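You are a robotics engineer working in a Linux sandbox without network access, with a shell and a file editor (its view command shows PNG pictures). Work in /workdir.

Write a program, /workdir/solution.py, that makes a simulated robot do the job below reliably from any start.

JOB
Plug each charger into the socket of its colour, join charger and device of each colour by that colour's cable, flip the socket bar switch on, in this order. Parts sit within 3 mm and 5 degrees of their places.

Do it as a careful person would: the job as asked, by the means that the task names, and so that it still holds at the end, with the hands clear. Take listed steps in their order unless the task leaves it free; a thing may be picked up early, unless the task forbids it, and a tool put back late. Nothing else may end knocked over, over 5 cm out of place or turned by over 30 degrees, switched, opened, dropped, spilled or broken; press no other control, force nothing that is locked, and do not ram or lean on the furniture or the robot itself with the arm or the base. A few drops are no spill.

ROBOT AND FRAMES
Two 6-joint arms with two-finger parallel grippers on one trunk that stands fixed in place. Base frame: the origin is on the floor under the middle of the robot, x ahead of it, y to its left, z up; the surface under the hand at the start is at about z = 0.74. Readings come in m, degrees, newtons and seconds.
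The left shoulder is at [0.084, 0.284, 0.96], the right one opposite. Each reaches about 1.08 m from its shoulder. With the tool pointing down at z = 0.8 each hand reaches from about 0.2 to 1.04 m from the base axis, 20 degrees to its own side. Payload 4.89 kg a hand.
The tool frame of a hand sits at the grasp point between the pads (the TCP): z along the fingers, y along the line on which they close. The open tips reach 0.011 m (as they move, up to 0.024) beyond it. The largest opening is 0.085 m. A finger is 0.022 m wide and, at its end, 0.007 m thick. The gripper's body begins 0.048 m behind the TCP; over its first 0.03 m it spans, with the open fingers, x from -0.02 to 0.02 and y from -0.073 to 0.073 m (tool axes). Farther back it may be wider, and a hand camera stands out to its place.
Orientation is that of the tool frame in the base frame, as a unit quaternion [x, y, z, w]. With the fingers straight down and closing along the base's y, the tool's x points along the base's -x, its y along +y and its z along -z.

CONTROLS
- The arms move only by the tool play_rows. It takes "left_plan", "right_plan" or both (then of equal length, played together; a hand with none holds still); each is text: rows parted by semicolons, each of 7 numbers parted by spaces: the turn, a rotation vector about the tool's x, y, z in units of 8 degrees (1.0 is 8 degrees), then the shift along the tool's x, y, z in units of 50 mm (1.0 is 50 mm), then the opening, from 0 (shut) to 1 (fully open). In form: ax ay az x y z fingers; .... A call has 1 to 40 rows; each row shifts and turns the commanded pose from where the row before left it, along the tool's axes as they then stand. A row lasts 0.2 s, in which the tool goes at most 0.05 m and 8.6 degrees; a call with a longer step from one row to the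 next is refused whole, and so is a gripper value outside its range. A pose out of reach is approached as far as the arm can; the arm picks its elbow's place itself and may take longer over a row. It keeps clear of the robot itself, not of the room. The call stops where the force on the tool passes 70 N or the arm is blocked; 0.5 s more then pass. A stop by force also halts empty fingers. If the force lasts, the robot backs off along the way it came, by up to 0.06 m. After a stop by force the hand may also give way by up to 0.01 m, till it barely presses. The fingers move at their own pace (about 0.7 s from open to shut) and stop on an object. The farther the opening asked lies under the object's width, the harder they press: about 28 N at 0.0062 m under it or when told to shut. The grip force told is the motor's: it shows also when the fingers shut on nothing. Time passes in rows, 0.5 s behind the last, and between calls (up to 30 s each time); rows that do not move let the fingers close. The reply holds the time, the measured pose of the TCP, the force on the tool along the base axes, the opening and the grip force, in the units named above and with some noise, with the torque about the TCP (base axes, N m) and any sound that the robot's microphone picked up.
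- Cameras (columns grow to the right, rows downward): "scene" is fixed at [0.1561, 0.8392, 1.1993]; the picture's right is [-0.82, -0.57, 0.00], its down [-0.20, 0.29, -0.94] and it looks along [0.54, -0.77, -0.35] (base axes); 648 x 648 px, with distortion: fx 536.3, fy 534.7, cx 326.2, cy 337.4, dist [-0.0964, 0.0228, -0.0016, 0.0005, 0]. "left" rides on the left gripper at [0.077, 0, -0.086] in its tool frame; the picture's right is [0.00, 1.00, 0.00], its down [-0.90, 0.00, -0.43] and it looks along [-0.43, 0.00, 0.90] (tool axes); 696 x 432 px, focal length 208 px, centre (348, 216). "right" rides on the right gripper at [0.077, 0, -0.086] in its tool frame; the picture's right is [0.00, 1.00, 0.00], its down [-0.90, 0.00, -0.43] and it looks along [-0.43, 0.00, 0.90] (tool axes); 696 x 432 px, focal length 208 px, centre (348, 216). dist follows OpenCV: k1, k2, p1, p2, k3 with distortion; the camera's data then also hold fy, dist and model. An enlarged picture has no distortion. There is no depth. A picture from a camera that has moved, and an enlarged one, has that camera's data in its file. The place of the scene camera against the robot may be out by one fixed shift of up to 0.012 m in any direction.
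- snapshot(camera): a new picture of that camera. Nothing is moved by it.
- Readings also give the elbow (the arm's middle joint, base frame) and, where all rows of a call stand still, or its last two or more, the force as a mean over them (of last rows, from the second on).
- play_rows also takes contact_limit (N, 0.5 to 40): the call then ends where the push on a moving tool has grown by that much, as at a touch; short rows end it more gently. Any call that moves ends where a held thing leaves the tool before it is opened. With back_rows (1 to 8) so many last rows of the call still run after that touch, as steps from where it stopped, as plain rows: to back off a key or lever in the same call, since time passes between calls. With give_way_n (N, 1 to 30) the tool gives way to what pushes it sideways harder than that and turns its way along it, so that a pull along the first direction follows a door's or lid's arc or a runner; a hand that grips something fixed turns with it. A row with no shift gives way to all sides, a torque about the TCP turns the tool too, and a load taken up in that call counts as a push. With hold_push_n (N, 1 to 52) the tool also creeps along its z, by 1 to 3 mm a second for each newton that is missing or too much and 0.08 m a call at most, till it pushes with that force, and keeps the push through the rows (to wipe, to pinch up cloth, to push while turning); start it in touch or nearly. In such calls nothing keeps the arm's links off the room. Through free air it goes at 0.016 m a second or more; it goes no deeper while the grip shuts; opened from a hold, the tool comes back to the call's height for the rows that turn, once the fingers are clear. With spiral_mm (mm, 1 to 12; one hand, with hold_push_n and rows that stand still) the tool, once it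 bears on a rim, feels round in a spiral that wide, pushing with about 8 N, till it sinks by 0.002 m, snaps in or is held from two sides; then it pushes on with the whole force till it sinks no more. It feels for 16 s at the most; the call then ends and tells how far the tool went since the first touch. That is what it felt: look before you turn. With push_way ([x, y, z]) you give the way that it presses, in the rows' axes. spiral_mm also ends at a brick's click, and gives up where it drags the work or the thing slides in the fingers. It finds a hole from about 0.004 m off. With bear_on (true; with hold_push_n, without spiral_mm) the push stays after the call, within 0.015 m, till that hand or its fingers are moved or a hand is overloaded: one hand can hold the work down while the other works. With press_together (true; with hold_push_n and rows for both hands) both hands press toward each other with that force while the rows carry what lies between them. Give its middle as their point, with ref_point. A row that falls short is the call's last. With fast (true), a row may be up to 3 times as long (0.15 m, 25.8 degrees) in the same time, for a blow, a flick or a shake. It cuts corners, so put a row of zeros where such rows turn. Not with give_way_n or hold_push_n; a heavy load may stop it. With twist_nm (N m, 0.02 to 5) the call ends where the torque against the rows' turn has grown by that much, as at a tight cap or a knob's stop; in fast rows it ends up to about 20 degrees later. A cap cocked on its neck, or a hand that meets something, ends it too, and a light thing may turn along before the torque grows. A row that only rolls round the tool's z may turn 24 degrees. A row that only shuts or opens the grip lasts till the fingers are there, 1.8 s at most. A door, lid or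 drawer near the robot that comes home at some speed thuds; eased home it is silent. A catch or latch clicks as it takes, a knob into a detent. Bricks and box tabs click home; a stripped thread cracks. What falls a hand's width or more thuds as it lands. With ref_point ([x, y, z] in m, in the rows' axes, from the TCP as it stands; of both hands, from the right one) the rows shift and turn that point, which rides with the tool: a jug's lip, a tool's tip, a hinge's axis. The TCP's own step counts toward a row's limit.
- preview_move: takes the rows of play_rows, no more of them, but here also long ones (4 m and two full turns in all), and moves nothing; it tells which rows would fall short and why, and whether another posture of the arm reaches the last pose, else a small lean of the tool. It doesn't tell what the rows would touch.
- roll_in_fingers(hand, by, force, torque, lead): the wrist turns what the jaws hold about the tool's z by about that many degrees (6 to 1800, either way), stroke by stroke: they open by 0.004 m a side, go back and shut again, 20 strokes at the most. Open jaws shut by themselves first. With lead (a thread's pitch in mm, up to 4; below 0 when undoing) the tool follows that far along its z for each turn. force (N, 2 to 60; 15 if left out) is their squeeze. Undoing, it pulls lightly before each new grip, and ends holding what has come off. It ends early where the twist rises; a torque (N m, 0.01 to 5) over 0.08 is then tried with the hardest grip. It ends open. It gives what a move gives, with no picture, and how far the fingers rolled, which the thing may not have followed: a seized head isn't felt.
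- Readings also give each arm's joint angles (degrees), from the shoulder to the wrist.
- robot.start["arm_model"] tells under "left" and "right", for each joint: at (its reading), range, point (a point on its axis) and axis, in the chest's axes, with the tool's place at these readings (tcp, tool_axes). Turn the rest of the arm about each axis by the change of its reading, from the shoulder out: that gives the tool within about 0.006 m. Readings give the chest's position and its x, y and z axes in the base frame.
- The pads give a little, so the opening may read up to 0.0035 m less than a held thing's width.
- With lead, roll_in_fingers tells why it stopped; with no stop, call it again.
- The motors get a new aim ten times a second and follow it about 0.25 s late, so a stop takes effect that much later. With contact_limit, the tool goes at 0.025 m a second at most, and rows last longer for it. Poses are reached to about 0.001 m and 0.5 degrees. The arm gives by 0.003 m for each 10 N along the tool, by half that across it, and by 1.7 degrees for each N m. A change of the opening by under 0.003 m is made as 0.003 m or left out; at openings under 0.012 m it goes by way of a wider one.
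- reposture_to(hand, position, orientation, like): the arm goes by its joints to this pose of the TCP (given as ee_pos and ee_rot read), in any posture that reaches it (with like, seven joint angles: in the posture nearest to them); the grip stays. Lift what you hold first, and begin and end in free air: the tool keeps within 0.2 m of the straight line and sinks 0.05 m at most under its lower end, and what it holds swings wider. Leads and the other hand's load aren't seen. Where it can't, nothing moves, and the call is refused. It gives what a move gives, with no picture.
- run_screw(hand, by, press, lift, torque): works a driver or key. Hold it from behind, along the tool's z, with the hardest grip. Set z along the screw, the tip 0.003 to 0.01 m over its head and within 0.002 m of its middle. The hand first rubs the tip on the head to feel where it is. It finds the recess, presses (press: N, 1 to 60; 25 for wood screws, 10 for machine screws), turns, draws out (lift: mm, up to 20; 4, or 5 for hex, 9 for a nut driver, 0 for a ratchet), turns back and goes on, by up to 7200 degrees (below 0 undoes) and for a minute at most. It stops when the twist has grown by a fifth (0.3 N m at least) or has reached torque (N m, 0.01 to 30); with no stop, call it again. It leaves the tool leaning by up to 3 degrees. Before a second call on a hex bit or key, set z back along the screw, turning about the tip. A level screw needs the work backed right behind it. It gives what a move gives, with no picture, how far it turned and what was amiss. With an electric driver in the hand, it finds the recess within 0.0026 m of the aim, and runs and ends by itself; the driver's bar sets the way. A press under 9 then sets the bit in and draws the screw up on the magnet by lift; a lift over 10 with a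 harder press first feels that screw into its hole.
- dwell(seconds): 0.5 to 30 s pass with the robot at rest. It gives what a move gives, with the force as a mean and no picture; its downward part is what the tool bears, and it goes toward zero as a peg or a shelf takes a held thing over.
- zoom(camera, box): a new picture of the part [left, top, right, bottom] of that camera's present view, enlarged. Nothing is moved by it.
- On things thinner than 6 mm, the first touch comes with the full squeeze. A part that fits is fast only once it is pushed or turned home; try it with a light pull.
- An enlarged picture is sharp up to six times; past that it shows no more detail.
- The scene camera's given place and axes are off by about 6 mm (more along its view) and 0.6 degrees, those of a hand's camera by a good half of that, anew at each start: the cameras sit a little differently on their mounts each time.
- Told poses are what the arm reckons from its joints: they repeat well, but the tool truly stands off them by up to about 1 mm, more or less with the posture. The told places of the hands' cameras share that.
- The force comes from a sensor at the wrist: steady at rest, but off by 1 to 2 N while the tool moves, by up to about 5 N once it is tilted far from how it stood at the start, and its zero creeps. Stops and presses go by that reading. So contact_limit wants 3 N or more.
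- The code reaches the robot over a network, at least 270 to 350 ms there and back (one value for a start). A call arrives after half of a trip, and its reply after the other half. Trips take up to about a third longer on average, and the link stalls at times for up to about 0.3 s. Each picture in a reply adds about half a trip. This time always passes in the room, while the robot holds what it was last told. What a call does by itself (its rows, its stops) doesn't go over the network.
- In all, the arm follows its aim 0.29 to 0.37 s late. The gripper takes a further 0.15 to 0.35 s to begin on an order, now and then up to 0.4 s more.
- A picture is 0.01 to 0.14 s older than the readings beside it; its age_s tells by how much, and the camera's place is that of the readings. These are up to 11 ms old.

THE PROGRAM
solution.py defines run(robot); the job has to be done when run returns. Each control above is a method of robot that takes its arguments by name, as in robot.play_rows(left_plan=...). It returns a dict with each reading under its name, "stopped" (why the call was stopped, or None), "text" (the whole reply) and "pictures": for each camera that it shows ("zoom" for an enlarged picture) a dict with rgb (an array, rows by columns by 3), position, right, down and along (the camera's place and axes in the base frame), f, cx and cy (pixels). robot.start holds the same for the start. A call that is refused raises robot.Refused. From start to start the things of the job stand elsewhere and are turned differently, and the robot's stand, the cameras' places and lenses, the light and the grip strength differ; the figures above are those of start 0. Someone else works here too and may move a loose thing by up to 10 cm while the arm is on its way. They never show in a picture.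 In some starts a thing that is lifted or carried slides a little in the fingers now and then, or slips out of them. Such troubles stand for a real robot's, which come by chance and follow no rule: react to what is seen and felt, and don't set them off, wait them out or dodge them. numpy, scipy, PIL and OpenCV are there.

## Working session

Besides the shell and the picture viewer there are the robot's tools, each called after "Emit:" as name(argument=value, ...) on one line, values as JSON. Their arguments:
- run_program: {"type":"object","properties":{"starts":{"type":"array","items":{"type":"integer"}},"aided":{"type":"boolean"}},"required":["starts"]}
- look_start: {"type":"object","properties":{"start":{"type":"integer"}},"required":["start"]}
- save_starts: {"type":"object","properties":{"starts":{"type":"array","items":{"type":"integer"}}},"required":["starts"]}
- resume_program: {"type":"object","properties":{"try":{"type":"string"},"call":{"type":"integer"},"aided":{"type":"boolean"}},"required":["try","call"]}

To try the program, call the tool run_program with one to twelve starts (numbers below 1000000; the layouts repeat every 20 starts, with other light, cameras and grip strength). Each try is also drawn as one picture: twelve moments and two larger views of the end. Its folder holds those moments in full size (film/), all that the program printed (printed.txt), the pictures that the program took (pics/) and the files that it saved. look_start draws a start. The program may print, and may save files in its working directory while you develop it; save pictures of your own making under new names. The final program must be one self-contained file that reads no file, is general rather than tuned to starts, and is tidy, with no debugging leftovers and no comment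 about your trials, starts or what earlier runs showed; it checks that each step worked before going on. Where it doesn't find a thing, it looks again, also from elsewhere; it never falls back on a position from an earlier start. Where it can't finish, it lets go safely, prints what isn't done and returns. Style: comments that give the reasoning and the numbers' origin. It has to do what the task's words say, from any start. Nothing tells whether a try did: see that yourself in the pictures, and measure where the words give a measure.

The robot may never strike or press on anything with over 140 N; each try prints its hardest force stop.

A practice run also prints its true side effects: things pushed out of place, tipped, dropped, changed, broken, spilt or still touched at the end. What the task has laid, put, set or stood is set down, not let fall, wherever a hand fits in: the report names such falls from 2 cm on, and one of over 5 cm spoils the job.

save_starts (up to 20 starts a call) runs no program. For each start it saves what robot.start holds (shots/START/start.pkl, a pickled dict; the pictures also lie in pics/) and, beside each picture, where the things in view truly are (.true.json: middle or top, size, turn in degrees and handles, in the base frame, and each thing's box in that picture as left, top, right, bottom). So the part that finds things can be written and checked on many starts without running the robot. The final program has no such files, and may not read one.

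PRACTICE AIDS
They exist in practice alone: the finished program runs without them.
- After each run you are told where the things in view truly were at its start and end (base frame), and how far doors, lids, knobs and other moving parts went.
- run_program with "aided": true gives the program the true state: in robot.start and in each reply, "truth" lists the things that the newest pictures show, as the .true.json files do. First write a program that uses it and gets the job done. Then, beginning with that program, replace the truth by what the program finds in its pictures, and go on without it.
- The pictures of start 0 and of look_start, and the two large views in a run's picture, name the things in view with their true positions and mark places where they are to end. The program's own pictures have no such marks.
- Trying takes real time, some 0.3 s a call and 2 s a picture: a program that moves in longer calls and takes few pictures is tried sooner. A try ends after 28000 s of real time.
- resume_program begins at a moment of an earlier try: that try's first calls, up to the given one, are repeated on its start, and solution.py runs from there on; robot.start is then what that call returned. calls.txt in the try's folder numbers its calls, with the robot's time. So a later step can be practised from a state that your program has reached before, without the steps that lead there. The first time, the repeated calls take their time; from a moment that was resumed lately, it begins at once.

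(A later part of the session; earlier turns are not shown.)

```bash
cd /workdir && sed -n 860,1310p src/sol.py
```

```text
    def note_loose(self, view):
        for thing in THINGS:
            if thing not in self.seated and (found := self.lying(view, thing)):
                self.loose[thing] = found[0]
        print("loose", *[c[0] + k.name[0] + str(np.rint(p[:4]).astype(int)) for (c, k), p in self.loose.items()])  #D

    def seek(self, thing):
        """Look for a thing that is not where it was: round there first, then all over the desk."""
        last = self.loose.pop(thing, None)
        hand = self.left if last is None or last[1] > -60 else self.right
        if last is not None:
            self.other(hand).park()
            self.note_loose(hand.overlook(last[0] - 30, last[1], up=270))
        for turn in range(8):
            if thing not in self.loose:
                self.note_loose(self.overlook((hand, self.other(hand))[turn % 2], turn // 2))
        if thing not in self.loose:
            raise Trouble(f"the {name(thing)} is not to be seen")

    def locate(self, hand, thing):
        """Measure a loose thing from both sides. Says False if it lies elsewhere than thought."""
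        guess, kind = self.loose[thing], thing[1]

        def look_from(pose, side, spread):
            up = 92 if kind in PLUGS else 100     # it then shows above the fingers, at 0.2 mm a pixel
            hand.travel(shifted(pose, 0, side, up)[:3], tool(guess[3]))
            return hand.look(pose[:3] + corners([spread, spread, 0]), tag="lying")

        first = look_from(guess, -30, kind.body[0] + 22)
        found = self.lying(first, thing) or self.lying(hand.look(tag="around"), thing)
        if not found:
            print("   not there", name(thing))  #D
            self.seek(thing)
            return False
        pose = self.loose[thing] = min(found, key=lambda pose: distance(pose, guess))
        if not (first.shows(pose[:3] + corners([tip(kind), tip(kind), 0]))
                and abs(wrapped(pose[3] - guess[3])) < 25 and hand.can_take(pose)):
            print("   elsewhere", name(thing), pose)  #D
            return False
        # One picture leaves open how high it lies, say on a rim or a cable; the second tells.
        second, parts = look_from(pose, 30, tip(kind) + 12), shape(*thing)
        sight = (pose[:3] - first.eye) / (first.eye[2] - pose[2])
        pose = search([second], parts[:1], [pose], grid([26], 1.0) * sight)
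        pose, support = fit([first, second], parts, pose, [5, 5, 3, 5, 3, 3], 3, tag="lying")
        if support < 0.7:                 # it may lie aslant
            slants = [pose + [0, 0, 0, 0, *slant] for slant in grid((24, 24), 12.0)]
            slanted = search([first, second], parts, slants, grid((4, 4, 4), 1.0))
            pose, support = max((pose, support),
                                fit([first, second], parts, slanted, [5, 5, 3, 5, 8, 8], 2, tag="slanted"),
                                key=lambda pair: pair[1])
        if support > 0.5:
            self.loose[thing] = pose
        return support > 0.5 and hand.can_take(pose)

    def measure_port(self, hand, thing):
        """Measure the opening that a thing goes into, from both sides and with empty fingers."""
        colour, kind = thing
        guess = self.ports[thing]
        doubt = {CHARGER: (8, 8, 3), WIDE: (2, 3, 3), SMALL: (8, 12, 10)}[kind]
        parts, views, hand.asked = port_shape(colour, kind), [], OPEN
        for side in -30, 30:
            place = shifted(guess, -55, side, 60 if kind is CHARGER else 45)[:3]
            hand.travel(place, tool(guess[3]))
            views.append(hand.look(guess[:3] + corners(parts[0].vertices.max(0) + doubt), tag="port"))
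        pose = search(views, parts, [guess], grid(doubt, 1.0 if kind is CHARGER else 0.5))
        pose, support = fit(views, parts, pose, [3, 3, 3, 0, 0, 1], 1, tag="port")
        if support < 0.5:
            raise Trouble(f"the opening for the {name(thing)} is not to be seen")
        return level(pose, guess[3])

    # Handling.

    def pick(self, hand, thing, turn):
        pose, kind = self.loose[thing], thing[1]
        width, axes = kind.body[1], tool(pose[3])
        if kind is CHARGER:
            # By its upper two thirds: the fingertips then stay clear of the tray.
            place, hand.asked = pose[:3] + 13 * Z, width + (22, 12)[turn % 2]
            hand.go((place + 32 * Z, axes), step=25)
            blocked = hand.touch(place, place, axes, 8)
        else:
            # The pads are nearly as long as the body, so they keep 3 mm back from its front. The
            # fingertips feel for the floor and stay 1.2 mm over it, to take its whole height.
            place = shifted(pose, -3, 0, FINGERTIP - kind.body[2] / 2)[:3]
            hand.asked = width + (9, 5, 13)[turn % 3]
            hand.go((place + 18 * Z, axes), step=20)
            hand.touch(place + 4 * Z, place - 3 * Z, axes)
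            print("   floor at", hand.place[2] - place[2])  #D
            for _ in range(2):
                if 3 < hand.place[2] - place[2] < kind.body[2] - 0.5:
                    place = self.shove_aside(hand, place, axes, width)
            blocked = hand.place[2] > place[2] + 3.5
            hand.go((np.r_[place[:2], max(hand.place[2] + 1.2, place[2] + 0.5)], axes))
        if blocked:
            raise Trouble(f"a finger met something beside the {name(thing)}")
        # The pads centre it and set it square; a pitch under 4 degrees is the pictures' noise.
        middle = pose[:3] - hand.axes[:, 1] * ((pose[:3] - hand.place) @ hand.axes[:, 1])
        hand.take_hold(np.r_[middle, pose[3], pose[4] * (abs(pose[4]) > 4), 0], width)

    @staticmethod
    def shove_aside(hand, place, axes, width):
        """A fingertip stands on a rim or a cable. Just above that, the fingers close loosely round
        the plug, shove it away by more than a finger's thickness, and feel for the floor again."""
        above = (hand.place[2] + 0.6 - place[2]) * Z
        aside = place - 11 * hand.bearing_side() * axes[:, 1]
        hand.asked = width + 4
        hand.go((place + above, axes), still=4)
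        hand.go((aside + above, axes), step=3)
        hand.touch(aside + above, aside - 3 * Z, axes)
        print("   floor at", hand.place[2] - place[2], "aside", aside - place)  #D
        return aside

    @staticmethod
    def see_held(hand, thing, *also):
        """Measure how a thing sits in the fingers, where it may have slid. Returns the picture,
        which also shows the points given."""
        pose, kind = hand.held_pose(), thing[1]
        parts, play = shape(*thing, held=True), 0.6 * kind.body[2]
        frame = placed(corners(np.divide(kind.body, 2) + [play, 0, 0]), pose)
        view = hand.look(np.vstack([frame, frame - play * Z, *also]), tag="held")
        print("   believed", pose)  #D

        def best_fit(sinks, pitches):
            poses = [pose + [0, 0, -sink, 0, pitch, 0] for sink in sinks for pitch in pitches]
            slides = grid((play + 1, 0, 0), play / 16) @ turned(pose[3]).T
            return fit([view], parts, search([view], parts, poses, slides, band=6),
                       [3, 1, 3, 1, 4, 0], 2, tag="held")

        found, support = best_fit([0], [0])
        if support < 0.72:
            slid = best_fit(np.linspace(0, 1.2 * play, 9), range(-30, 31, 5))
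            found, support = slid if slid[1] > support else (found, support)
        # One picture tells the height only to a mm or two; short of a slide, the grasp knows better.
        if abs(found[2] - pose[2]) < 3:
            found[:3] += (found[:3] - view.eye) * (pose[2] - found[2]) / (found[2] - view.eye[2])
        print("   held", found - pose, "%.2f" % support)  #D
        if support > 0.5:
            hand.regard_as_held(found)
        # To make up for more than 18 degrees, the gripper would lean into the bar or the devices.
        if support <= 0.5 or abs(angles(DOWN @ hand.grip[0])[1]) > 18:
            raise Trouble(f"the {name(thing)} does not sit in the fingers as it should")
        return view

    def tall_things(self, but):
        chargers = [pose for thing, pose in {**self.loose, **self.seated}.items()
                    if thing[1] is CHARGER and thing != but]
        return [self.board, *(Area(pose, np.divide(CHARGER.body[:2], 2)) for pose in chargers)]

    def carry(self, hand, thing, goal, spare=0):
        """Bring the held thing over a goal: low and round the tall things, else over them."""
        start, kind = hand.held_pose(), thing[1]
        (x0, y0), (x1, y1), back = start[:2], goal[:2], min(start[0], goal[0]) - 80
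        for bends in [], [(x0, y1)], [(x1, y0)], [(back, y0), (back, y1)]:
            path, underside = np.array([(x0, y0), *bends, (x1, y1)]), CARRY
            passed = np.linspace(path[:-1], path[1:], 60).reshape(-1, 2)
            if not any(within(area, passed, tip(kind) + 2).any() for area in self.tall_things(thing)):
                break
        else:
            path, underside = path[[0, -1]], TALLEST_DEVICE + 8
        height = max(underside + spare + kind.body[2] / 2, start[2])
        print("   carry", path.ravel(), height)  #D
        way = [np.r_[x0, y0, height, start[3:]], *(level([*p, height], goal[3]) for p in path[1:])]
        hand.go(*map(hand.bringing, way), step=24)

    def lay_down(self, hand, thing, goal, doubt=0):
        """Set the held thing down at a goal, feeling for the surface, and let go. doubt is how
        much lower than thought it may hang."""
        self.carry(hand, thing, goal, doubt)
        place, axes = hand.bringing(goal)
        hand.touch(place + (4 + doubt) * Z, place - 25 * Z, axes)
        self.loose[thing] = hand.held_pose()
        hand.let_go()

    def hand_over(self, hand, thing):
        """Move a thing that the other hand can't take to a clear place where it can."""
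        taker, pose, port = self.other(hand), self.loose[thing], self.ports[thing]
        places = find_clearings(hand.overlook(pose[0] - 60, pose[1] + 60 * taker.sign))
        places = np.c_[places, np.full(len(places), thing[1].level)]
        good = np.maximum(*(one.beyond_reach(places + 25 * Z) for one in (hand, taker))) < -45
        for area in self.tall_things(thing):
            good &= ~within(area, places, 70)
        if not good.any():
            raise Trouble(f"there is no room to pass the {name(thing)} to the other hand")
        place = places[good][np.linalg.norm(places[good] - pose[:3], axis=1).argmin()]
        # Heading for its port, it has its cable trailing behind.
        return level(place, np.degrees(np.arctan2(port[1] - place[1], port[0] - place[0])))

    def fetch(self, thing, turn):
        """Get a thing into the hand that plugs it in."""
        plugger = self.plugger(thing)
        for _ in range(7):
            if thing not in self.loose or not (plugger.can_take(self.loose[thing])
                                               or self.other(plugger).can_take(self.loose[thing])):
                self.seek(thing)
            hand = plugger if plugger.can_take(self.loose[thing]) else self.other(plugger)
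            if not hand.can_take(self.loose[thing]):
                raise Trouble(f"the {name(thing)} lies out of reach")
            self.other(hand).park()
            goal = None if hand is plugger else self.hand_over(hand, thing)
            hand.asked = thing[1].body[1] + 22
            if self.locate(hand, thing):
                self.pick(hand, thing, turn)
                if hand is plugger:
                    return
                self.lay_down(hand, thing, goal)
        raise Trouble(f"the {name(thing)} could not be made out")

    def hold_board(self, hand, port):
        """Bear down on bare wood behind the devices: loose, the board slides at a third of the
        push that a plug needs. The hand leans in from its own side to leave the other room."""
        axes = tool(self.board.pose[3] + hand.sign * 108, -38)
        places = np.c_[self.rests, np.full(len(self.rests), BOARD_TOP)] - axes @ [-11, 0, FINGERTIP]
        wanted = shifted(port, 148, hand.sign * 45)
        place = places[np.argmin(np.linalg.norm(places[:, :2] - wanted[:2], axis=1)
                                 + 10 * np.maximum(hand.beyond_reach(places, axes) + 5, 0))]
        print("   rest", place)  #D
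        way = [(np.array([min(place[0] - 40, 820), hand.sign * 290, DESK + 210]), tool(hand.sign * 60)),
               (place + [0, hand.sign * 50, 90], axes), (place + 14 * Z, axes)]
        hand.asked, hand.way_back = 0, way[::-1]
        hand.go(*way)
        if not hand.touch(place + 5 * Z, place - 7 * Z, axes) or hand.place[2] > place[2] + 6:
            raise Trouble("the fingers did not come to rest on the board")
        hand.press(-Z, 48, 2.6, bear_on=True)
        if hand.force[2] < 25:
            raise Trouble("the fingers do not bear on the board")

    def take_aim(self, hand, thing):
        """See the held thing and its opening in one picture, which cancels the camera's errors.

        Returns the line of sight, along which one picture tells least."""
        port, opening = self.ports[thing], port_shape(*thing)
        if thing[1] is CHARGER:           # it hides most of its socket
            view = self.see_held(hand, thing)
        else:
            view = self.see_held(hand, thing, placed(opening[0].vertices + 4 * X, port))
            port = search([view], opening, [port], grid((3, 3, 0), 0.4))
            port, support = fit([view], opening, port, [2, 2, 0, 0, 0, 0], 0.8, tag="slot")
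            if support < 0.4:
                raise Trouble(f"the opening for the {name(thing)} is not where it was")
            self.ports[thing] = port
        return placed(tip(thing[1]) * X, hand.held_pose()) - view.eye

    def insert(self, hand, thing):
        kind = thing[1]
        way, home = turned(self.ports[thing][3])[:, 0], kind.nose[0]

        def before(gap):
            return hand.bringing(shifted(self.ports[thing], -tip(kind) - gap))

        def depth():
            return (placed(tip(kind) * X, hand.held_pose()) - self.ports[thing][:3]) @ way

        def tell(what):  #D
            print("   tip", what, placed(tip(kind) * X, hand.held_pose()) - self.ports[thing][:3], "%.0f" % (hand.force @ -way), hand.snapped, hand.held_pose()[3:])  #D
#D
        for turn in range(4):
            sight = self.take_aim(hand, thing)
            hand.go(before(2.5), step=5)
            place, axes = before(-4)
            hand.touch(before(2.5)[0], place, axes, 4)
            met = depth()
            tell("t")  #D
            # Met well short of the face, it has slid down in the fingers: aim anew at once.
            if met > -1.5 or turn == 3:
                hand.press(way, 9, 1.0)
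                tell("l")  #D
                if depth() < 3:           # it stands on the rim
                    hand.press(way, 9, 0.4, spiral_mm=2 + turn % 2 * 2)
                    tell("s")  #D
                # Deeper than home with no snap, it is sliding in the fingers or shoving the board.
                for force in kind.push, 1.3 * kind.push:
                    if 2 < depth() < (home - 1 if hand.snapped else home + 2.5):
                        hand.press(way, force, 2.2)
                        tell("p")  #D
                hand.go((hand.place, hand.axes), free=False)
                if hand.snapped and depth() > home - 2.5:
                    return
            # Where it met the face tells how far along the line of sight it really is.
            if met < 2:
                pose = hand.held_pose()
                pose[:3] -= np.clip(met, -5, 2) * sight / (sight @ way)
                hand.regard_as_held(pose)
            hand.go((hand.place - way * (max(depth(), 0) + 3), hand.axes), before(9), step=5)
        raise Trouble(f"the {name(thing)} does not go in")

    def plug_in(self, thing):
        (colour, kind), turn = thing, self.failures[thing]
        hand, holder = self.plugger(thing), self.other(self.plugger(thing))
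        print("=====", name(thing), turn, hand.side, "t", max(hand.reply["t"], holder.reply["t"]))  #D
        if kind is SMALL and turn > 0:    # the board may have moved
            self.retry(self.survey_board)
        holder.park()
        if kind in PLUGS:
            self.ports[thing] = self.measure_port(hand, thing)
        self.fetch(thing, turn)
        # It comes in straight from far enough to clear the neighbours in their sockets.
        port = self.ports[thing]
        self.carry(hand, thing, shifted(port, -tip(kind) - (65 if kind is CHARGER else 35)))
        self.see_held(hand, thing)
        hand.go(hand.bringing(shifted(port, -tip(kind) - 25, 0, 8)),
                hand.bringing(shifted(port, -tip(kind) - 9)), step=12)
        if kind is SMALL:
            self.hold_board(holder, port)
        self.insert(hand, thing)
        self.seated[thing] = hand.held_pose()
        del self.loose[thing]
        if kind is CHARGER:
            self.ports[colour, WIDE] = shifted(self.ports[thing], -CHARGER.body[0])
        hand.let_go()
        holder.park()

    def recover(self, thing):
        """After a failed go: leave the board, put back what is still held, lift the hands clear."""
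        for hand in self.left, self.right:
            if hand.way_back:
                hand.park()
        for hand in self.left, self.right:
            if hand.grip:
                goal = level(self.loose[thing], self.loose[thing][3])
                with suppress(Trouble):
                    self.lay_down(hand, thing, goal, doubt=thing[1].body[2])
            if hand.grip or hand.place[2] < CLEAR - 30:
                hand.let_go()

    def next_thing(self):
        """Chargers first, the nearest to the bar leading. Then the plugs, sparing at first those
        whose cable would come to lie over another cable's plug, and a cable's small end before its
        wide. What has failed twice waits for the others, which may be in its way."""
        def rank(thing):
            (colour, kind), pose = thing, self.loose.get(thing, np.zeros(2))
            if kind is CHARGER:
                return 0, self.failures[thing] // 2, -pose[0]
            if thing not in self.ports:
                return (2,)
            lane = Area(shifted(self.ports[thing], -100), (100, 60))
            covers = any(within(lane, lying) for other, lying in self.loose.items() if other[0] != colour)
            return (1, self.failures[thing] // 2, covers,
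                    kind is WIDE and (colour, SMALL) not in self.seated, kind is WIDE,
                    distance(pose, self.ports[thing]))

        return min((thing for thing in THINGS if thing not in self.seated), key=rank)

    def inspect(self):
        """See from above that each part is still in its place; those that are not are done anew."""
        for hand, kinds in (self.right, [SMALL]), (self.left, [CHARGER, WIDE]):
            self.other(hand).park()
            things = [thing for thing in self.seated if thing[1] in kinds]
            x, y = np.mean([self.seated[thing][:2] for thing in things], 0)
            view = hand.overlook(x - 40, y, up=240)
            for colour, kind in things:
                # Its top is looked for up to 9 mm off, as the board creeps a little with each push.
                top = grid((0.35 * kind.body[0], 0.3 * kind.body[1], 0), 1.5) + kind.body[2] / 2 * Z
                places = placed(top, self.seated[colour, kind]) + grid((9, 9, 0), 1.5)[:, None]
                shown = view.sample(view.mask(colour), view.pixel(places)).mean(1).max()
                print("   inspect", colour, kind.name, "%.2f" % shown)  #D
                if shown < 0.6:
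                    del self.seated[colour, kind]
                    self.failures[colour, kind] += 1

    def see_rocker(self, guess):
        views, hand = [], self.left
        hand.asked = OPEN
        for side in -30, 30:
            hand.travel(shifted(guess, -20, side, 62)[:3], tool(guess[3], 10))
            views.append(hand.look(guess[:3] + corners([42, 35, 0]), tag="rocker"))
        found = spot(views[0], "red", ROCKER)
        if not found:
            raise Trouble("the switch is not to be seen")
        pose, parts = level(found[0], guess[3]), shape("red", ROCKER)
        sight = (pose[:3] - views[0].eye) / (views[0].eye[2] - pose[2])
        pose = search(views, parts, [pose + [0, 0, 0, 0, pitch, 0] for pitch in (-6, 0, 6)],
                      (grid([8], 0.5) * sight + grid((3, 0, 0), 0.5)[:, None]).reshape(-1, 3))
        pose, support = fit(views, parts, pose, [3, 3, 3, 2, 8, 0], 1.5, tag="rocker")
        if support < 0.5:
            raise Trouble("the switch could not be made out")
        return pose

    def switch_on(self, turn):
        """The rocker sits on top of the bar's middle. Its far end is marked ON, and stands
        6 degrees up while it is off."""
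        hand = self.left
        self.right.park()
        rocker = self.see_rocker(np.r_[shifted(self.bar, 24 + 10 * (turn % 2))[:2], ROCKER.level,
                                       self.bar[3:]])
        if rocker[4] > -2:
            # Leaning forward, the fingers reach farther and press with their near edge alone.
            axes = tool(rocker[3], 20)
            place = placed([13, 0, ROCKER.body[2] / 2], rocker) - axes @ [11, 0, FINGERTIP]
            hand.asked = 0
            hand.go((place + 25 * Z, axes), still=3)
            hand.touch(place + 4 * Z, place - 12 * Z, axes, 10 + 6 * turn)
            hand.go((place + 30 * Z, axes))
            rocker = self.see_rocker(level(rocker, rocker[3]))
        if rocker[4] > -2:
            raise Trouble("the switch did not go over")
        self.switched_on = True

    def dump(self):  #D
        t = max(self.left.reply["t"], self.right.reply["t"])  #D
        k = lambda d: {(c, kind.name): v for (c, kind), v in d.items()}  #D
        hands = [dict(mount=h.mount, offsets=h.offsets, cast=h.cast, parked=h.parked, asked=h.asked) for h in (self.left, self.right)]  #D
        pickle.dump(dict(hands=hands, middles=[self.middles[h] for h in (self.left, self.right)], board=tuple(self.board), rests=self.rests, bar=self.bar, ports=k(self.ports), loose=k(self.loose), seated=k(self.seated)), open("state_%.1f.pkl" % t, "wb"))  #D
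#D
    def load(self, path):  #D
        d = pickle.load(open(path, "rb"))  #D
        kinds = {k.name: k for k in (CHARGER, WIDE, SMALL)}  #D
        k = lambda d: {(c, kinds[n]): v for (c, n), v in d.items()}  #D
        for h, v, m in zip((self.left, self.right), d["hands"], d["middles"]): h.__dict__.update(v); self.middles[h] = m  #D
        self.board, self.rests, self.bar, self.ports, self.loose, self.seated = Area(*d["board"]), d["rests"], d["bar"], k(d["ports"]), k(d["loose"]), k(d["seated"])  #D
#D
    def work(self):
        t = self.left.reply["t"]  #D
        if t > 0: self.load(RESUME or sorted(glob.glob("/workdir/runs/*/state_%.1f.pkl" % t))[-1]); self.get_bearings = lambda: None  #D
        self.get_bearings()
        while len(self.seated) < len(THINGS):
            self.dump()  #D
            if len(self.seated) >= STOP_AFTER: return  #D
            thing = self.next_thing()
            try:
                self.plug_in(thing)
            except Trouble as trouble:
                print("   trouble:", trouble)  #D
                self.recover(thing)
                self.failures[thing] += 1
                if self.failures[thing] >= 7:
                    raise
            if len(self.seated) == len(THINGS):
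                self.inspect()
        self.dump()  #D
        self.retry(self.switch_on)


THINGS = [(colour, kind) for kind in (CHARGER, WIDE, SMALL) for colour in COLOURS]


def name(thing):
    return f"{thing[0]} {thing[1].name}"


def run(robot):
    job = Job(robot)
    try:
        job.work()
    except (Trouble, robot.Refused) as trouble:
        undone = [name(thing) for thing in THINGS if thing not in job.seated]
        print(f"Stopped: {trouble}. Not done: {', '.join(undone + ['switch'])}.")
    finally:  #D
        pickle.dump(LOG, open("log.pkl", "wb"))  #D
    for hand in job.left, job.right:
        hand.park()
    print("END", job.switched_on, len(job.seated), max(job.left.reply["t"], job.right.reply["t"]), dict((name(k), v) for k, v in job.failures.items()), "\n" + "." * 1500)  #D
```

View /workdir/start0/pics/000_scene.png

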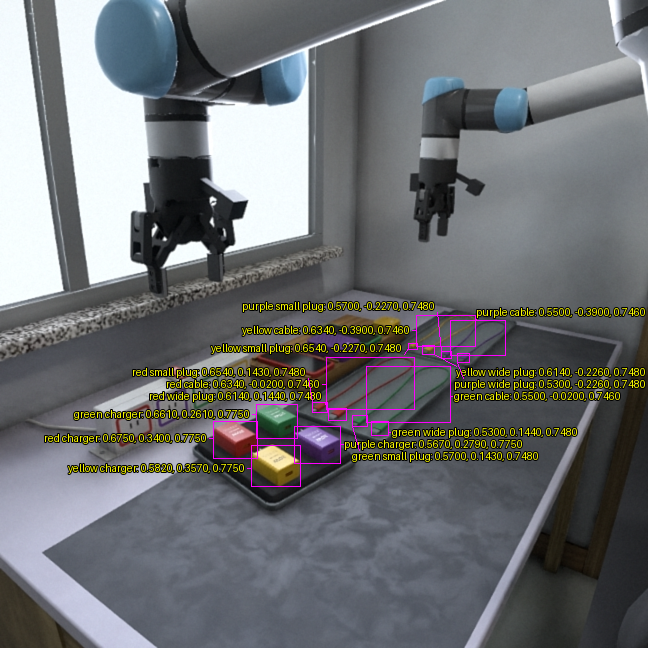

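```bash
cd /workdir && ls && ls runs | tail -30 && cat pl.py tab.py | head -80 && cat kin.py && cat t10.py && cat t7.py
```

```text
build.py
cal0.py
cal1.py
cal2.py
cal3.py
cal4.py
col.py
kin.py
lm.py
m1.py
m2.py
m3.py
m4.py
m5.py
mock.py
mont.py
orth.py
pf.py
pf2.py
pics
pl.py
runs
shots
solution.py
src
start0
t1.py
t10.py
t11.py
t2.py
t3.py
t4.py
t5.py
t6.py
t7.py
t8.py
t9.py
tab.py
tmp
v
vis0.py
009_start0
010_start0
011_start20
011_start40
012_start20
013_start20
013_start40
013_start60
014_start10
014_start14
014_start18
014_start19
014_start4
014_start5
014_start6
014_start7
015_start0
015_start10
015_start12
015_start17
015_start4
015_start5
016_start1
016_start14
016_start18
016_start2
016_start3
016_start5
016_start8
016_start9
import sys,re,glob
# pl.py dir [from-regex] [to-regex] : compact printed log
L=open(glob.glob('/workdir/runs/'+sys.argv[1])[0]+'/printed.txt').read().splitlines()
on=len(sys.argv)<3
for l in L:
    if not on and re.search(sys.argv[2],l): on=True
    elif on and len(sys.argv)>3 and re.search(sys.argv[3],l): break
    if not on: continue
    l=re.sub(r'"(left|right) joints allow[^"]*",? ?','',l); l=re.sub(r'"stopped in row (\d+) [^:]*: the force on the tool changed[^"]*"',r'TOUCH',l)
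    l=re.sub(r"'stops so far[^']*',? ?",'',l)
    if l.endswith('{} []') or l.startswith('....'): continue
    l=re.sub(r' +',' ',l).replace('[ ','[').replace(' ]',']').replace("'contact_limit': ",'cl').replace("'hold_push_n': ",'push').replace("'spiral_mm': ",'sp').replace('the left tool went since the first touch','went').replace('the right tool went since the first touch','went').replace(' -0. ',' 0 ').replace(' 0. ',' 0 ')
    print(l[:210])
import sys,re,glob,numpy as np
arr=lambda s:np.array(s.split(),float)
f=lambda a:' '.join(('%.1f'%v).replace('-0.0','0').replace('.0','') for v in a)
# tab.py dirs [regex on the whole line]
for d in sorted(glob.glob('/workdir/runs/'+sys.argv[1])):
    print('#####',d.split('/')[-1]); out=''; n=0
    def flush():
        global out
        if out and (len(sys.argv)<3 or re.search(sys.argv[2],out)): print(out)
        out=''
    for l in open(d+'/printed.txt'):
        if m:=re.match(r'===== (\w)\w+ (\w)[\w ]+? (\d) (\w)\w+ t (\d+)',l): flush(); out='%s%s%s %s|'%(m[1],m[2],m[3],m[5])
        elif m:=re.match(r'   fit (\d+) (\w+) \[(.*)\] (.*)',l):
            n=m[1]
            if m[2] in('lying','slanted') and (float(m[4])<.7 or abs(arr(m[3])[4:]).max()>4): out+=' %s#%s(%s;%s)'%(m[2][0].upper(),n,f(arr(m[3])[2:]),m[4][1:])
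        elif m:=re.match(r'   held \[(.*)\] (.*)',l):
            e=arr(m[1])
            if abs(e[:3]).max()>1.6 or abs(e[4])>3 or float(m[2])<.7: out+=' H#%s(%s;%s)'%(n,f(e[[0,1,2,4]]),m[2][1:])
        elif m:=re.match(r'   tip (\w) \[(.*?)\] (\S+) (\w+)',l): out+=' %s%s%s'%(m[1],f(arr(m[2])[:1]),('/'+m[3]+'S'*(m[4]=='True'))*(m[1]=='p'))
        elif m:=re.match(r'   floor at (\S*)',l): out+=' fl%.1f'%float(m[1])
        elif m:=re.match(r'   (trouble|not there|elsewhere)(.*)',l): out+=' <'+re.sub(r' +',' ',m[1].replace('trouble','')+m[2])[:48]+'>'
        if 'left the tool' in l: out+=' DROP'
        if re.search(r'stopped in row.*(70 N|blocked|passed)',l.split("'stops so far")[0]+l.split("70 N'")[-1]): out+=' STOP'
    flush()
import sys; sys.path.insert(0,'src')
from core import *
st=pickle.load(open('shots/0/start.pkl','rb')); AM=st['arm_model']
CH=np.array([0,0,960.])
def fk(side,q):
    m=AM[side]; R=np.eye(3); t=np.zeros(3); pts=[]; ax=[]
    for p,axis,at,a in zip(m['point'],m['axis'],m['at'],q):
        p=np.array(p)*1000; Rj=Rot.from_rotvec(np.array(axis)*np.radians(a-at)).as_matrix()
        pts.append(R@p+t+CH); ax.append(R@np.array(axis)); t=t+R@(p-Rj@p); R=R@Rj
    return R@(np.array(m['tcp'])*1000)+t+CH,R@np.array(m['tool_axes']).T,np.array(pts),np.array(ax)
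def ik(side,p,R,q0=None):
    q0=np.array(q0 if q0 is not None else AM[side]['at'],float); lo,hi=np.array(AM[side]['range']).T
    def res(q):
        a,B,*_=fk(side,q); return np.r_[a-p,Rot.from_matrix(B.T@R).as_rotvec()*300,(q-q0)*1e-4]
    s=least_squares(res,q0,bounds=(lo-1e-3,hi+1e-3)); return s.x,np.abs(s.fun[:6]).max()
def links(side,p,R):
    q,e=ik(side,p,R); a,B,P,A=fk(side,q)
    segs=[(P[3],P[4]),(P[4],P[5]),(P[5],P[6]),(P[6],a-40*B[:,2]),(a+B@[77,0,-86],a-86*B[:,2]),(a+B@[0,-50,-70],a+B@[0,50,-70])]
    return q,e,np.concatenate([np.linspace(u,v,12) for u,v in segs]),P
if __name__=='__main__':
  for sh in ((-50,0),(0,0),(100,0),(100,-50)):
    s=np.r_[sh,0]
    for az,lean in ((15,38),(30,40),(30,30),(45,35),(20,25),(0,30)):
        out=[]
        for side,sg,other,ports in (('left',1,'right',(-38,-133,-228)),('right',-1,'left',(57,))):
            Q=turned(0,0,0)@turned(sg*az)@tool(sg*90,-lean); H=np.array([845,-30,768.])+s; t=H-Q[:,2]*24.5
            q,e,A,P=links(side,t,Q); D=[]
            for y in ports:
                for x in (640,683):
                    _,e2,B,_=links(other,np.array([x,y,800.])+s,tool()); D.append(np.linalg.norm(A[:,None]-B[None],axis=2).min())
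            out.append('%s elbow %.0f err %.1f minz %.0f gap %.0f'%(side[0],q[3],e,P[3:,2].min(),min(D)))
        print(sh,az,lean,' | '.join(out))
from t7 import *
import time,io,contextlib
S.draw=lambda *a:None
class H:
    def __init__(s,v,b): s.v,s.b=v,b; s.grip=(S.DOWN,0)
    def held_pose(s): return s.b
    def look(s,*a,**k): return s.v
    def regard_as_held(s,p): s.b=p
rng=np.random.default_rng(0)
for tags,kinds in (('taken',),'c'),(('held',),'ws'):
  for slide in ((0,0,0),(0,3,0),(0,6,0),(3,5,-10),(0,15,0),(-6,12,15)):
    if kinds!='c' and slide[1]>6: continue
    E=[];t0=time.time()
    for k,(d,n,col,kind,v,b) in enumerate(cases('015_*',tags,kinds)):
        if abs(b[4])>3 or (k%2 and slide[1]): continue
        w=S.shifted(b,slide[0],0,slide[1]); w[4]+=slide[2]; h=H(v,w); o=io.StringIO()
        try:
            with contextlib.redirect_stdout(o): S.Job.see_held(h,(col,kind))
        except S.Trouble: print(' T',d[5:],n,end=''); continue
        E.append(np.r_[(S.placed(S.tip(kind)*S.X,h.b)-S.placed(S.tip(kind)*S.X,b))@S.turned(b[3]),h.b[4]-b[4],float(o.getvalue().split()[-1])*10])
    if E: print('\n',kinds,slide,len(E),'med',np.median(E,0),'min',np.min(E,0),'max',np.max(E,0),'%.1fs'%((time.time()-t0)/len(E)))
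import pickle,sys,glob,re,numpy as np,cv2,importlib.util
spec=importlib.util.spec_from_file_location('sol','src/sol.py'); S=importlib.util.module_from_spec(spec); spec.loader.exec_module(S)
from mont import mont
arr=lambda s:np.array(s.split(),float)
def cases(pat,tags=('taken',),kinds='c'):
    for d in sorted(glob.glob('runs/'+pat)):
        L=pickle.load(open(d+'/log.pkl','rb')); last=None
        for l in open(d+'/printed.txt'):
            if m:=re.match(r'===== (\w+) (\w)',l): col,kind=m[1],m[2]
            elif m:=re.match(r'   fit (\d+) (taken|held)',l): last=(int(m[1]),m[2])
            elif (m:=re.match(r'   believed \[(.*)\]',l)) and last:
                e=L[last[0]-1]
                if last[1] in tags and kind in kinds: yield d[5:],last[0],col,{'c':S.CHARGER,'w':S.WIDE,'s':S.SMALL}[kind],S.View(e['pic'],e['offset'],e['mount'],e['cast']),arr(m[1])
                last=None
if __name__=='__main__':
  out={}
  for d,n,col,kind,v,b in cases('015_*'):
    V=S.rounded_box(kind.body,kind.rounding,kind.rounding/4); row=[]
    for nm,cnt in (('all',None),('ends',lambda p:(p[:,0]<-14)|(p[:,0]>26.5)),('ends2',lambda p:(p[:,0]<-14)|((p[:,0]>26.5)&(abs(p[:,1])<15)))):
        p,s=S.fit([v],[S.Part(col,V,cnt)],b,[5,2,5,1,8,0],2)
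        e=p-b; R=S.turned(b[3]); e[:3]=e[:3]@R
        tipe=(S.placed(S.tip(kind)*S.X,p)-S.placed(S.tip(kind)*S.X,b))@R
        row.append('%s %s %.2f'%(np.r_[e[[0,1,2,4]]],tipe[[0,2]],s)); out.setdefault(nm,[]).append(np.r_[e[[0,1,2,4]],tipe[[0,2]]])
    print(d,n,col[0],'%.0f'%b[4],' | '.join(row[1:]))
  for k,v in out.items(): print(k,np.median(v,0),1.5*np.median(abs(v-np.median(v,0)),0))
```

```bash
cd /workdir && python3 tab.py '016_*' 2>&1 | cut -c1-330 | head -150
```

```text
##### 016_start1
rc0 79| t-0.5 l-0.4 s10 p15.9/22S
gc0 127| <: the fingers closed to 0.0 mm, not 40.1 mm>
gc1 142| <elsewhere green charger [656.8 334.1 777.9 9. 0.> t-0.2 l-0.2 s0 t0.3 l0.3 s9.3 p16.4/21S
yc0 212| t-0.9 l-0.9 s9.8 p15.9/22S
pc0 265| t-0.4 l-0.4 s9.9 p16/21S
rs0 310| fl-2.1 t1.3 l2.2 s4.3 p8.2/17S
ps0 389| fl1.6 t0.7 l1 s3.8 p4.4/19 p9.8/22S
gs0 478| L#61(745.2 89.8 0.9 -5.4;.84) fl2.3 t-0.2 l1.1 s3.5 p7.7/16S
gw0 560| L#67(749.9 90.1 1.6 -0.5;.64) S#67(750 90.1 1.6 -1.1;.65) fl-2.0 t2.4 l3.9 p10/22S
rw0 608| fl-1.9 t0 l0.1 s5.1 p9.8/23S
pw0 666| fl0.4 t0 l0.1 s4.8 p10/23S
ys0 727| fl1.3 t-0.8 l0.6 s3.2 p8.8/15S
yw0 810| fl-2.3 t1.2 l2.5 s4.6 p9.2/23S
##### 016_start14
rc0 85| t1.2 l1.2 s10.1 p17.5/21 p26.3/29 H#29(-6.6 -0.5 0 -1.5;.97) t3.3 l3.5 p18.6/16S
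gc0 143| t0.9 l1 s10.3 p12.8/24 p22.5/29 H#34(-9.6 0.2 0 5.1;.96) t1.5 l1.6 s11.8 p16.7/23S
yc0 204| t0 l0 s11.2 p17.1/21S
pc0 254| t1.5 l1.5 s12.1 p18.2/22S
rs0 296| fl-0.1 t-0.8 l0.7 s3.2 p7.3/16S
ps0 375| L#52(748.4 90 0.3 -4.6;.85) fl-0.4 t0.4 l0.6 s3.6 p8.7/16S
gs0 460| fl-0.5 t0.8 l1.5 s4 STOP p10.4/14S
gw0 543| L#64(746.7 90.3 0.8 0.9;.68) S#64(746.7 90.3 0.8 1.1;.68) fl1.1 H#65(0.3 -1.1 0 6.1;.63) H#66(1.7 0.2 -3.5 -1.6;.87) t1.3 l1.4 s6.2 p13.3/21S
rw0 608| L#71(747.1 89.9 0.5 0.3;.67) S#71(747.1 89.9 0.5 0.3;.67) fl0.7 H#72(0.7 -1.1 0 0.2;.57) t-0.2 l3 s5.1 p10.8/22S
pw0 668| fl3.0 fl1.3 H#78(2.7 -1.2 -3.2 7;.63) H#79(0.2 0.2 0 -6.4;.77) t1.4 l1.3 s2.1 p3.7/24 p15.1/28 H#80(-10.1 0.2 0 9.5;.84) t-6.5 H#81(-6 -0.2 7.8 -0.5;.89) <: the opening for the purple wide plug is not wh>
pw1 764| <: the opening for the purple wide plug is not to>
yw0 774| fl-1.1 L#90(749.3 77.5 -6.4 1.3;.95) fl1.3 t-1.8 t-1.9 t0.8 l0.9 s6.1 p11.4/23S
ys0 881| <elsewhere yellow small plug [ 757.3 -211.9 749.4> L#99(749.5 -22 -5.6 1;.87) fl0.9 t1.4 l2.6 s4.3 p13/14S
pw2 968| <: the opening for the purple wide plug is not to>
pw3 982| <elsewhere purple wide plug [ 632.8 -225.9 744.9 > L#108(749.4 -16.7 -5.2 1.6;.70) fl-2.1 <: the fingers closed to 18.0 mm, not 16.1 mm>
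pw4 1011| L#112(750.8 -17.9 -4.9 17.7;.81) fl-3.0 <: the fingers closed to 18.0 mm, not 16.1 mm>
pw5 1038| L#116(749.4 -19.2 -5.2 4.5;.75) fl-2.4 <: the fingers closed to 18.0 mm, not 16.1 mm>
pw6 1064| L#120(749 -19.9 -4.9 1.3;.71) fl-1.6 <: the fingers closed to 18.0 mm, not 16.1 mm>
##### 016_start18
rc0 88| <: a finger met something beside the red charger>
rc1 101| <: a finger met something beside the red charger>
gc0 113| <: a finger met something beside the green charge>
gc1 125| <: a finger met something beside the green charge>
yc0 137| t-0.8 l-0.8 s-0.7 t-0.1 l-0.1 s10.2 p15.5/23S
pc0 207| H#41(3.3 -0.5 0 -20.1;.87) <: the purple charger does not sit in the fingers>
pc1 241| H#45(4.2 0.1 0 -15.4;.82) STOP <: the left hand was stopped on its way>
rc2 276| <: a finger met something beside the red charger>
gc2 288| <: a finger met something beside the green charge>
gc3 301| t-0.8 l-0.7 s10.2 p15.5/22S
rc3 346| t-0.2 l-0.2 s10.5 p16.2/22S
pc2 393| H#61(0.7 0.2 -3.9 -0.9;.98) t0.3 l0.3 s10.6 p16.2/21S
rs0 440| fl-0.4 t-2.5 t2 l2.2 s4.2 p6.4/18 p11.3/23S
ps0 522| fl1.4 t0.9 l1.7 s4.1 p8.6/16S
gs0 610| fl1.9 t0.3 l2 s5.1 p9/16S
gw0 693| fl-0.2 t-0.6 l2.5 s4.6 p7.4/24 p9.7/34S
rw0 761| fl-0.2 t-0.1 l3 s4.9 p9.3/23S
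pw0 821| fl3.7 fl1.8 fl-0.7 H#100(-1.2 0 0 4.4;.80) t-0.9 l-0.8 s-0.9 t-1.7 t0.9 l1 s5.6 p6.5/25 p10.5/32S
ys0 965| fl1.6 t0.7 l0.9 s3.9 p11.2/14 H#110(0.2 -0.3 0 0.6;.48) <: the yellow small plug does not sit in the fing>
ys1 1065| L#115(746.3 89.5 0.5 5.3;.89) fl1.7 t3.5 l12.3 t4 l10.8 <: the opening for the yellow small plug is not w>
yw0 1156| fl1.8 fl-1.8 H#127(-0.5 0.5 0 -3.3;.84) t0.5 l3.8 p10.3/22S
ys2 1242| L#133(747.9 -37.7 -6.3 0.7;.89) fl-0.2 t-1.2 l0.2 s2.9 p10.3/14 H#136(0.2 -0.9 0 4.3;.70) t-3.2 H#137(-3.8 0.2 3 -4.3;.73) t3 l3 s4.8 p13/13 <: the opening for the yellow small plug is not w>
ys3 1382| L#143(747.6 -22.6 -4.1 0.8;.86) fl0.3 t-1.1 l0.6 s4.4 p15/11S
##### 016_start2
gc0 83| t-0.2 l-0.2 s10.5 p16.3/22S
rc0 124| t-0.5 l-0.6 s9.9 p16.3/22S
pc0 163| t-0.6 l-0.5 s10.5 p16.3/23S
yc0 211| t-0.6 l-0.6 s9.2 p16.1/21S
rs0 257| fl-0.1 t-0.4 l2.1 s4.2 STOP p9.9/15S H#47(-1 0.4 3.1 6.4;.66) <: the opening for the red small plug is not wher> DROP
rs1 338| <: the board with the devices is not to be seen> <: the board with the devices is not to be seen> <: the board with the devices is not to be seen> <: the board with the devices is not to be seen>
ps0 350| fl3.5 fl3.5 fl3.3 t0.3 l0.5 s3.9 p7.6/17S
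gs0 445| fl11.7 <: a finger met something beside the green small >
gs1 466| <: the board with the devices is not to be seen> <: the board with the devices is not to be seen> <: the board with the devices is not to be seen> <: the board with the devices is not to be seen>
pw0 475| fl0.8 t2.8 l3.4 p6.2/25 p12.9/31S
ys0 527| <not there yellow small plug> <not there yellow small plug> L#80(746.5 -0.5 1 -0.1;.26) S#80(748 -0.7 9.8 -13.1;.27) L#83(747.3 0 7.7 -0.5;.30) S#83(748 0.5 11.2 -16.7;.27) L#86(746.9 -1.6 2.2 -1.5;.33) S#86(745.3 -1.3 21.9 -15.2;.29) L#89(746.1 0 1.1 -0.4;.26) S#89(748 -0.2 11 -19.1;.23) <not there yellow small plug> <
ys1 585| <: the board with the devices is not to be seen> <: the board with the devices is not to be seen> <: the board with the devices is not to be seen> <: the board with the devices is not to be seen>
gw0 594| fl2.9 H#100(0.8 -0.4 0 3.9;.78) H#101(-1.1 0 0 3.7;.79) t-0.4 l2.8 s4.6 p10/23S
rw0 656| <elsewhere red wide plug [645.5 111.8 745.2 126.3> L#106(749.3 125.4 -3.6 -8.6;.75) fl6.1 fl-0.6 t-0.2 l-0.3 s0.6 t-1.4 l-1.3 s-0.3 t1.3 l1.4 s2.4 p2.4/26 p5.3/34 H#111(-1.8 0.1 0 3.2;.83) t-1.5 l-0.5 s-0.9 <: the red wide plug does not go in>
rw1 810| L#115(749.5 110 2.4 7.6;.94) fl-0.8 H#116(1.2 -0.4 0 -1.1;.44) <: the red wide plug does not sit in the fingers >
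yw0 852| fl6.6 fl4.3 fl4.4 <: a finger met something beside the yellow wide >
yw1 897| fl4.0 fl4.1 fl4.2 <: a finger met something beside the yellow wide >
ys2 946| <: the board with the devices is not to be seen> <: the board with the devices is not to be seen> <: the board with the devices is not to be seen> <: the board with the devices is not to be seen>
ys3 956| <: the board with the devices is not to be seen> <: the board with the devices is not to be seen> <: the board with the devices is not to be seen> <: the board with the devices is not to be seen>
rs2 964| <: the board with the devices is not to be seen> <: the board with the devices is not to be seen> <: the board with the devices is not to be seen> <: the board with the devices is not to be seen>
rs3 972| <: the board with the devices is not to be seen> <: the board with the devices is not to be seen> <: the board with the devices is not to be seen> <: the board with the devices is not to be seen>
gs2 981| <: the board with the devices is not to be seen> <: the board with the devices is not to be seen> <: the board with the devices is not to be seen> <: the board with the devices is not to be seen>
gs3 989| <: the board with the devices is not to be seen> <: the board with the devices is not to be seen> <: the board with the devices is not to be seen> <: the board with the devices is not to be seen>
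rw2 998| L#148(750.5 89.4 2.2 14.3;.92) fl-2.4 <: the fingers closed to 18.1 mm, not 16.1 mm>
rw3 1025| L#152(749.9 88.8 1.5 14.4;.87) fl-1.4 <: the fingers closed to 18.1 mm, not 16.1 mm>
yw2 1050| <: the opening for the yellow wide plug is not to>
yw3 1060| <: the opening for the yellow wide plug is not to>
ys4 1067| <: the board with the devices is not to be seen> <: the board with the devices is not to be seen> <: the board with the devices is not to be seen> <: the board with the devices is not to be seen>
ys5 1079| <: the board with the devices is not to be seen> <: the board with the devices is not to be seen> <: the board with the devices is not to be seen> <: the board with the devices is not to be seen>
rs4 1087| <: the board with the devices is not to be seen> <: the board with the devices is not to be seen> <: the board with the devices is not to be seen> <: the board with the devices is not to be seen>
rs5 1095| <: the board with the devices is not to be seen> <: the board with the devices is not to be seen> <: the board with the devices is not to be seen> <: the board with the devices is not to be seen>
gs4 1104| <: the board with the devices is not to be seen> <: the board with the devices is not to be seen> <: the board with the devices is not to be seen> <: the board with the devices is not to be seen>
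gs5 1112| <: the board with the devices is not to be seen> <: the board with the devices is not to be seen> <: the board with the devices is not to be seen> <: the board with the devices is not to be seen>
rw4 1120| L#178(750.8 88.6 1.5 16;.89) fl-2.0 <: the fingers closed to 18.1 mm, not 16.1 mm>
rw5 1147| L#182(750.4 87.6 1.9 16.2;.91) fl-2.1 <: the fingers closed to 18.1 mm, not 16.1 mm>
yw4 1172| fl3.3 fl3.2 fl3.3 fl-1.6 t-4.2 t-4 H#193(-5.8 0.1 6.2 -0.4;.81) t-4.2 H#194(-4.2 -0.1 4.5 -0.1;.80) t-4.7 l-1.9 s-2 <: the yellow wide plug does not go in>
yw5 1310| <elsewhere yellow wide plug [ 705.5 -190.9 750.6 > fl10.4 <: a finger met something beside the yellow wide >
ys6 1343| <: the board with the devices is not to be seen> <: the board with the devices is not to be seen> <: the board with the devices is not to be seen> <: the board with the devices is not to be seen>
##### 016_start3
gc0 78| t0 l-0.1 s11.1 p16.7/22S
rc0 120| t-0.6 l-0.6 s10.1 p16.2/22S
pc0 163| t-0.3 l-0.2 s10.5 p16.6/22S
yc0 203| t-0.1 l-0.1 s10.3 p16.2/22S
rs0 250| L#44(749.1 89.9 -0.1 4.5;.89) fl-0.8 t-1.9 H#47(-0.1 0.4 0 9.9;.83) t-0.6 l1.5 s2.8 p3.2/18 p7.4/23 H#48(-0.4 -0.1 0 -7;.82) t1.9 l2.2 s5.7 p10.1/16S
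ps0 362| fl0.4 t-2.5 t1.2 l1.2 s5 p6.6/18 p12.5/22S
gs0 456| L#59(747.5 89.7 -0.2 -7.6;.77) fl0.3 t-1.3 l-1.2 s2.6 p3.4/18 p9.6/22S
gw0 538| L#65(749 90 1.3 -0.4;.66) S#65(749 90.1 1.3 -0.1;.67) fl-0.4 H#66(2.9 0.7 -4.7 11.1;.59) t2.8 l2.7 s4.8 p5.4/26 p6.1/35 H#68(-2.3 -0.8 0 8;.62) <: the green wide plug does not sit in the finger>
gw1 619| L#72(752.8 101.4 7.6 -3.2;.68) S#72(753.5 101.8 9.4 -44.4;.87) fl-3.1 <: the fingers closed to 17.9 mm, not 16.1 mm>
rw0 646| L#76(748.2 90 1.5 -0.5;.66) fl0.3 H#77(0.3 -0.1 0 7.4;.66) H#78(1.6 -0.2 -3.7 2;.85) t2 l1.9 s4.9 p5.1/25 p8.1/34 H#79(-4 0.4 3.9 -3.7;.82) t-1.2 l-1.1 s3.8 p8.6/22S p9.2/34S
pw0 745| fl1.1 t-0.4 l-0.4 s-0.7 t-0.4 l-0.4 s4.5 p9.8/22S
ys0 831| fl4.0 fl3.2 fl1.1 t-1.6 t1.3 l1.9 s3.5 p8.6/16S
yw0 927| fl0.5 fl-0.4 H#102(1.4 -0.5 -3.2 8.4;.65) H#103(0.1 -0.2 0 -3.5;.84) t0.9 l0.9 s1.2 t0.2 l0.1 s4.9 p10.3/22S
gw2 1052| <not there green wide plug> L#111(759.8 133.6 10.1 2.1;.77) fl6.3 fl-2.9 H#112(-1.8 0.4 0 7.3;.62) H#113(0.1 -0.5 0 -6.7;.82) t-1.3 l-1.1 s0.4 t2.1 l2.1 s2 t2.7 l2.8 s3.3 p3.3/26 p5/34 H#116(-1.5 0 0 3.8;.88) t2.7 l2.8 s2.2 p2.8/26 p3.6/35 <: the green wide plug does not go in>
gw3 1234| L#120(758.3 128.6 8.6 -1.8;.66) S#120(758.9 128.4 12.9 -23.7;.83) fl1.1 H#121(-2.1 -0.3 0 4.1;.66) t-1.2 l-1.2 s-1 <: the green wide plug does not sit in the finger>
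gw4 1307| L#127(759.1 125.3 5 -1.6;.68) S#127(759.6 125.2 10 -24.2;.91) fl0.6 H#128(-1.3 -0.3 0 12.9;.44) <: the green wide plug does not sit in the finger>
gw5 1350| L#132(758.7 127.7 9.8 -6.6;.78) fl7.3 fl-2.0 STOP <: the left hand was stopped on its way>
gw6 1392| L#136(760.3 121.2 9 2.8;.68) S#136(760.6 120.9 14.7 -27.6;.94) fl6.0 fl-3.1 H#137(-1.3 -0.4 0 2.5;.62) t1 l1 s1.1 t-0.7 l-0.8 s0.3 t0.6 l0.6 s1.9 t0.1 l0.1 s0.9 <: the green wide plug does not go in>
##### 016_start5
gc0 79| t0.1 l0.1 s10.5 p17.4/21S
rc0 118| t-0.1 l-0.1 s10.4 p16.1/21S
pc0 159| <: the fingers closed to 0.0 mm, not 40.1 mm>
yc0 174| H#37(0.9 -0.5 -4.5 0.6;.92) t0.8 l0.8 s11 p17.4/21S
pc1 216| <elsewhere purple charger [558.7 262.4 777.4 -2.4> t-0.1 l-0.1 s10.8 p16.8/22S
rs0 264| fl1.3 t2.2 l2.4 s5.2 p9.4/16S
ps0 343| fl2.5 t0.6 l1.3 s4.2 p8.1/16S
gs0 428| L#60(745.6 89.9 0.7 -4.9;.87) fl2.4 H#61(2.4 0.6 0 1.5;.76) t-0.9 l1.2 s4.6 p8.1/16S
gw0 506| fl0.3 H#67(-0.4 -0.2 0 4.7;.77) t1.7 l3.2 p9.9/21S
rw0 552| fl0.6 t2.3 l3.3 p10.5/21S
pw0 593| fl2.7 t0.2 l0.2 s5.1 p11.4/21S
ys0 653| fl1.0 t-0.9 l1 s3.1 p7.1/16S
yw0 735| fl0.6 t2.6 l4 p10.7/21S
##### 016_start8
rc0 84| <: a finger met something beside the red charger>
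rc1 98| <: a finger met something beside the red charger>
gc0 110| <: a finger met something beside the green charge>
gc1 123| <: a finger met something beside the green charge>
yc0 135| t-0.3 l-0.2 s11.2 p17.3/21S
pc0 184| DROP <: it slipped out of the fingers>
pc1 198| H#42(2.8 -0.2 0 -21.2;.88) <: the purple charger does not sit in the fingers>
rc2 232| <: a finger met something beside the red charger>
rc3 245| t0.5 l0.4 s11.4 p13.7/24 p22.7/29 H#49(-8.6 0 0 2.2;.96) t2 l2.2 s11.6 p19/21S
gc2 315| t-0.2 l-0.2 s10.3 p16.7/21S
pc2 362| DROP <: it slipped out of the fingers>
pc3 380| t-0.1 l-0.1 s10.7 p14.2/23 p24.6/29 H#60(-10.4 -0.3 0 2.6;.93) t1.9 l2 s10.7 p17.3/21S
rs0 449| L#64(749.3 89.7 0 -7.4;.82) fl-1.6 t-0.1 l1.5 s3.6 p7.6/17S
ps0 530| fl0.6 t0.6 l0.9 s3.9 p4.1/18 p9.8/22S
gs0 618| fl1.0 t1 l1.8 s4.4 STOP p10.8/12S
gw0 701| fl-1.7 H#83(-1.5 0.2 0 5.9;.77) t-1.1 l-1.1 s-0.8 t0.3 l0.3 s4.3 p11.2/21S
rw0 793| fl-1.2 t0.5 l3.3 p10.6/21S
pw0 835| fl1.3 t2.3 l4.1 p11.4/21S
ys0 881| fl0.4 t2.2 l2.4 s5.2 STOP p11.5/15S
yw0 967| fl-0.9 t-0.2 l3.2 p10.8/21S
```

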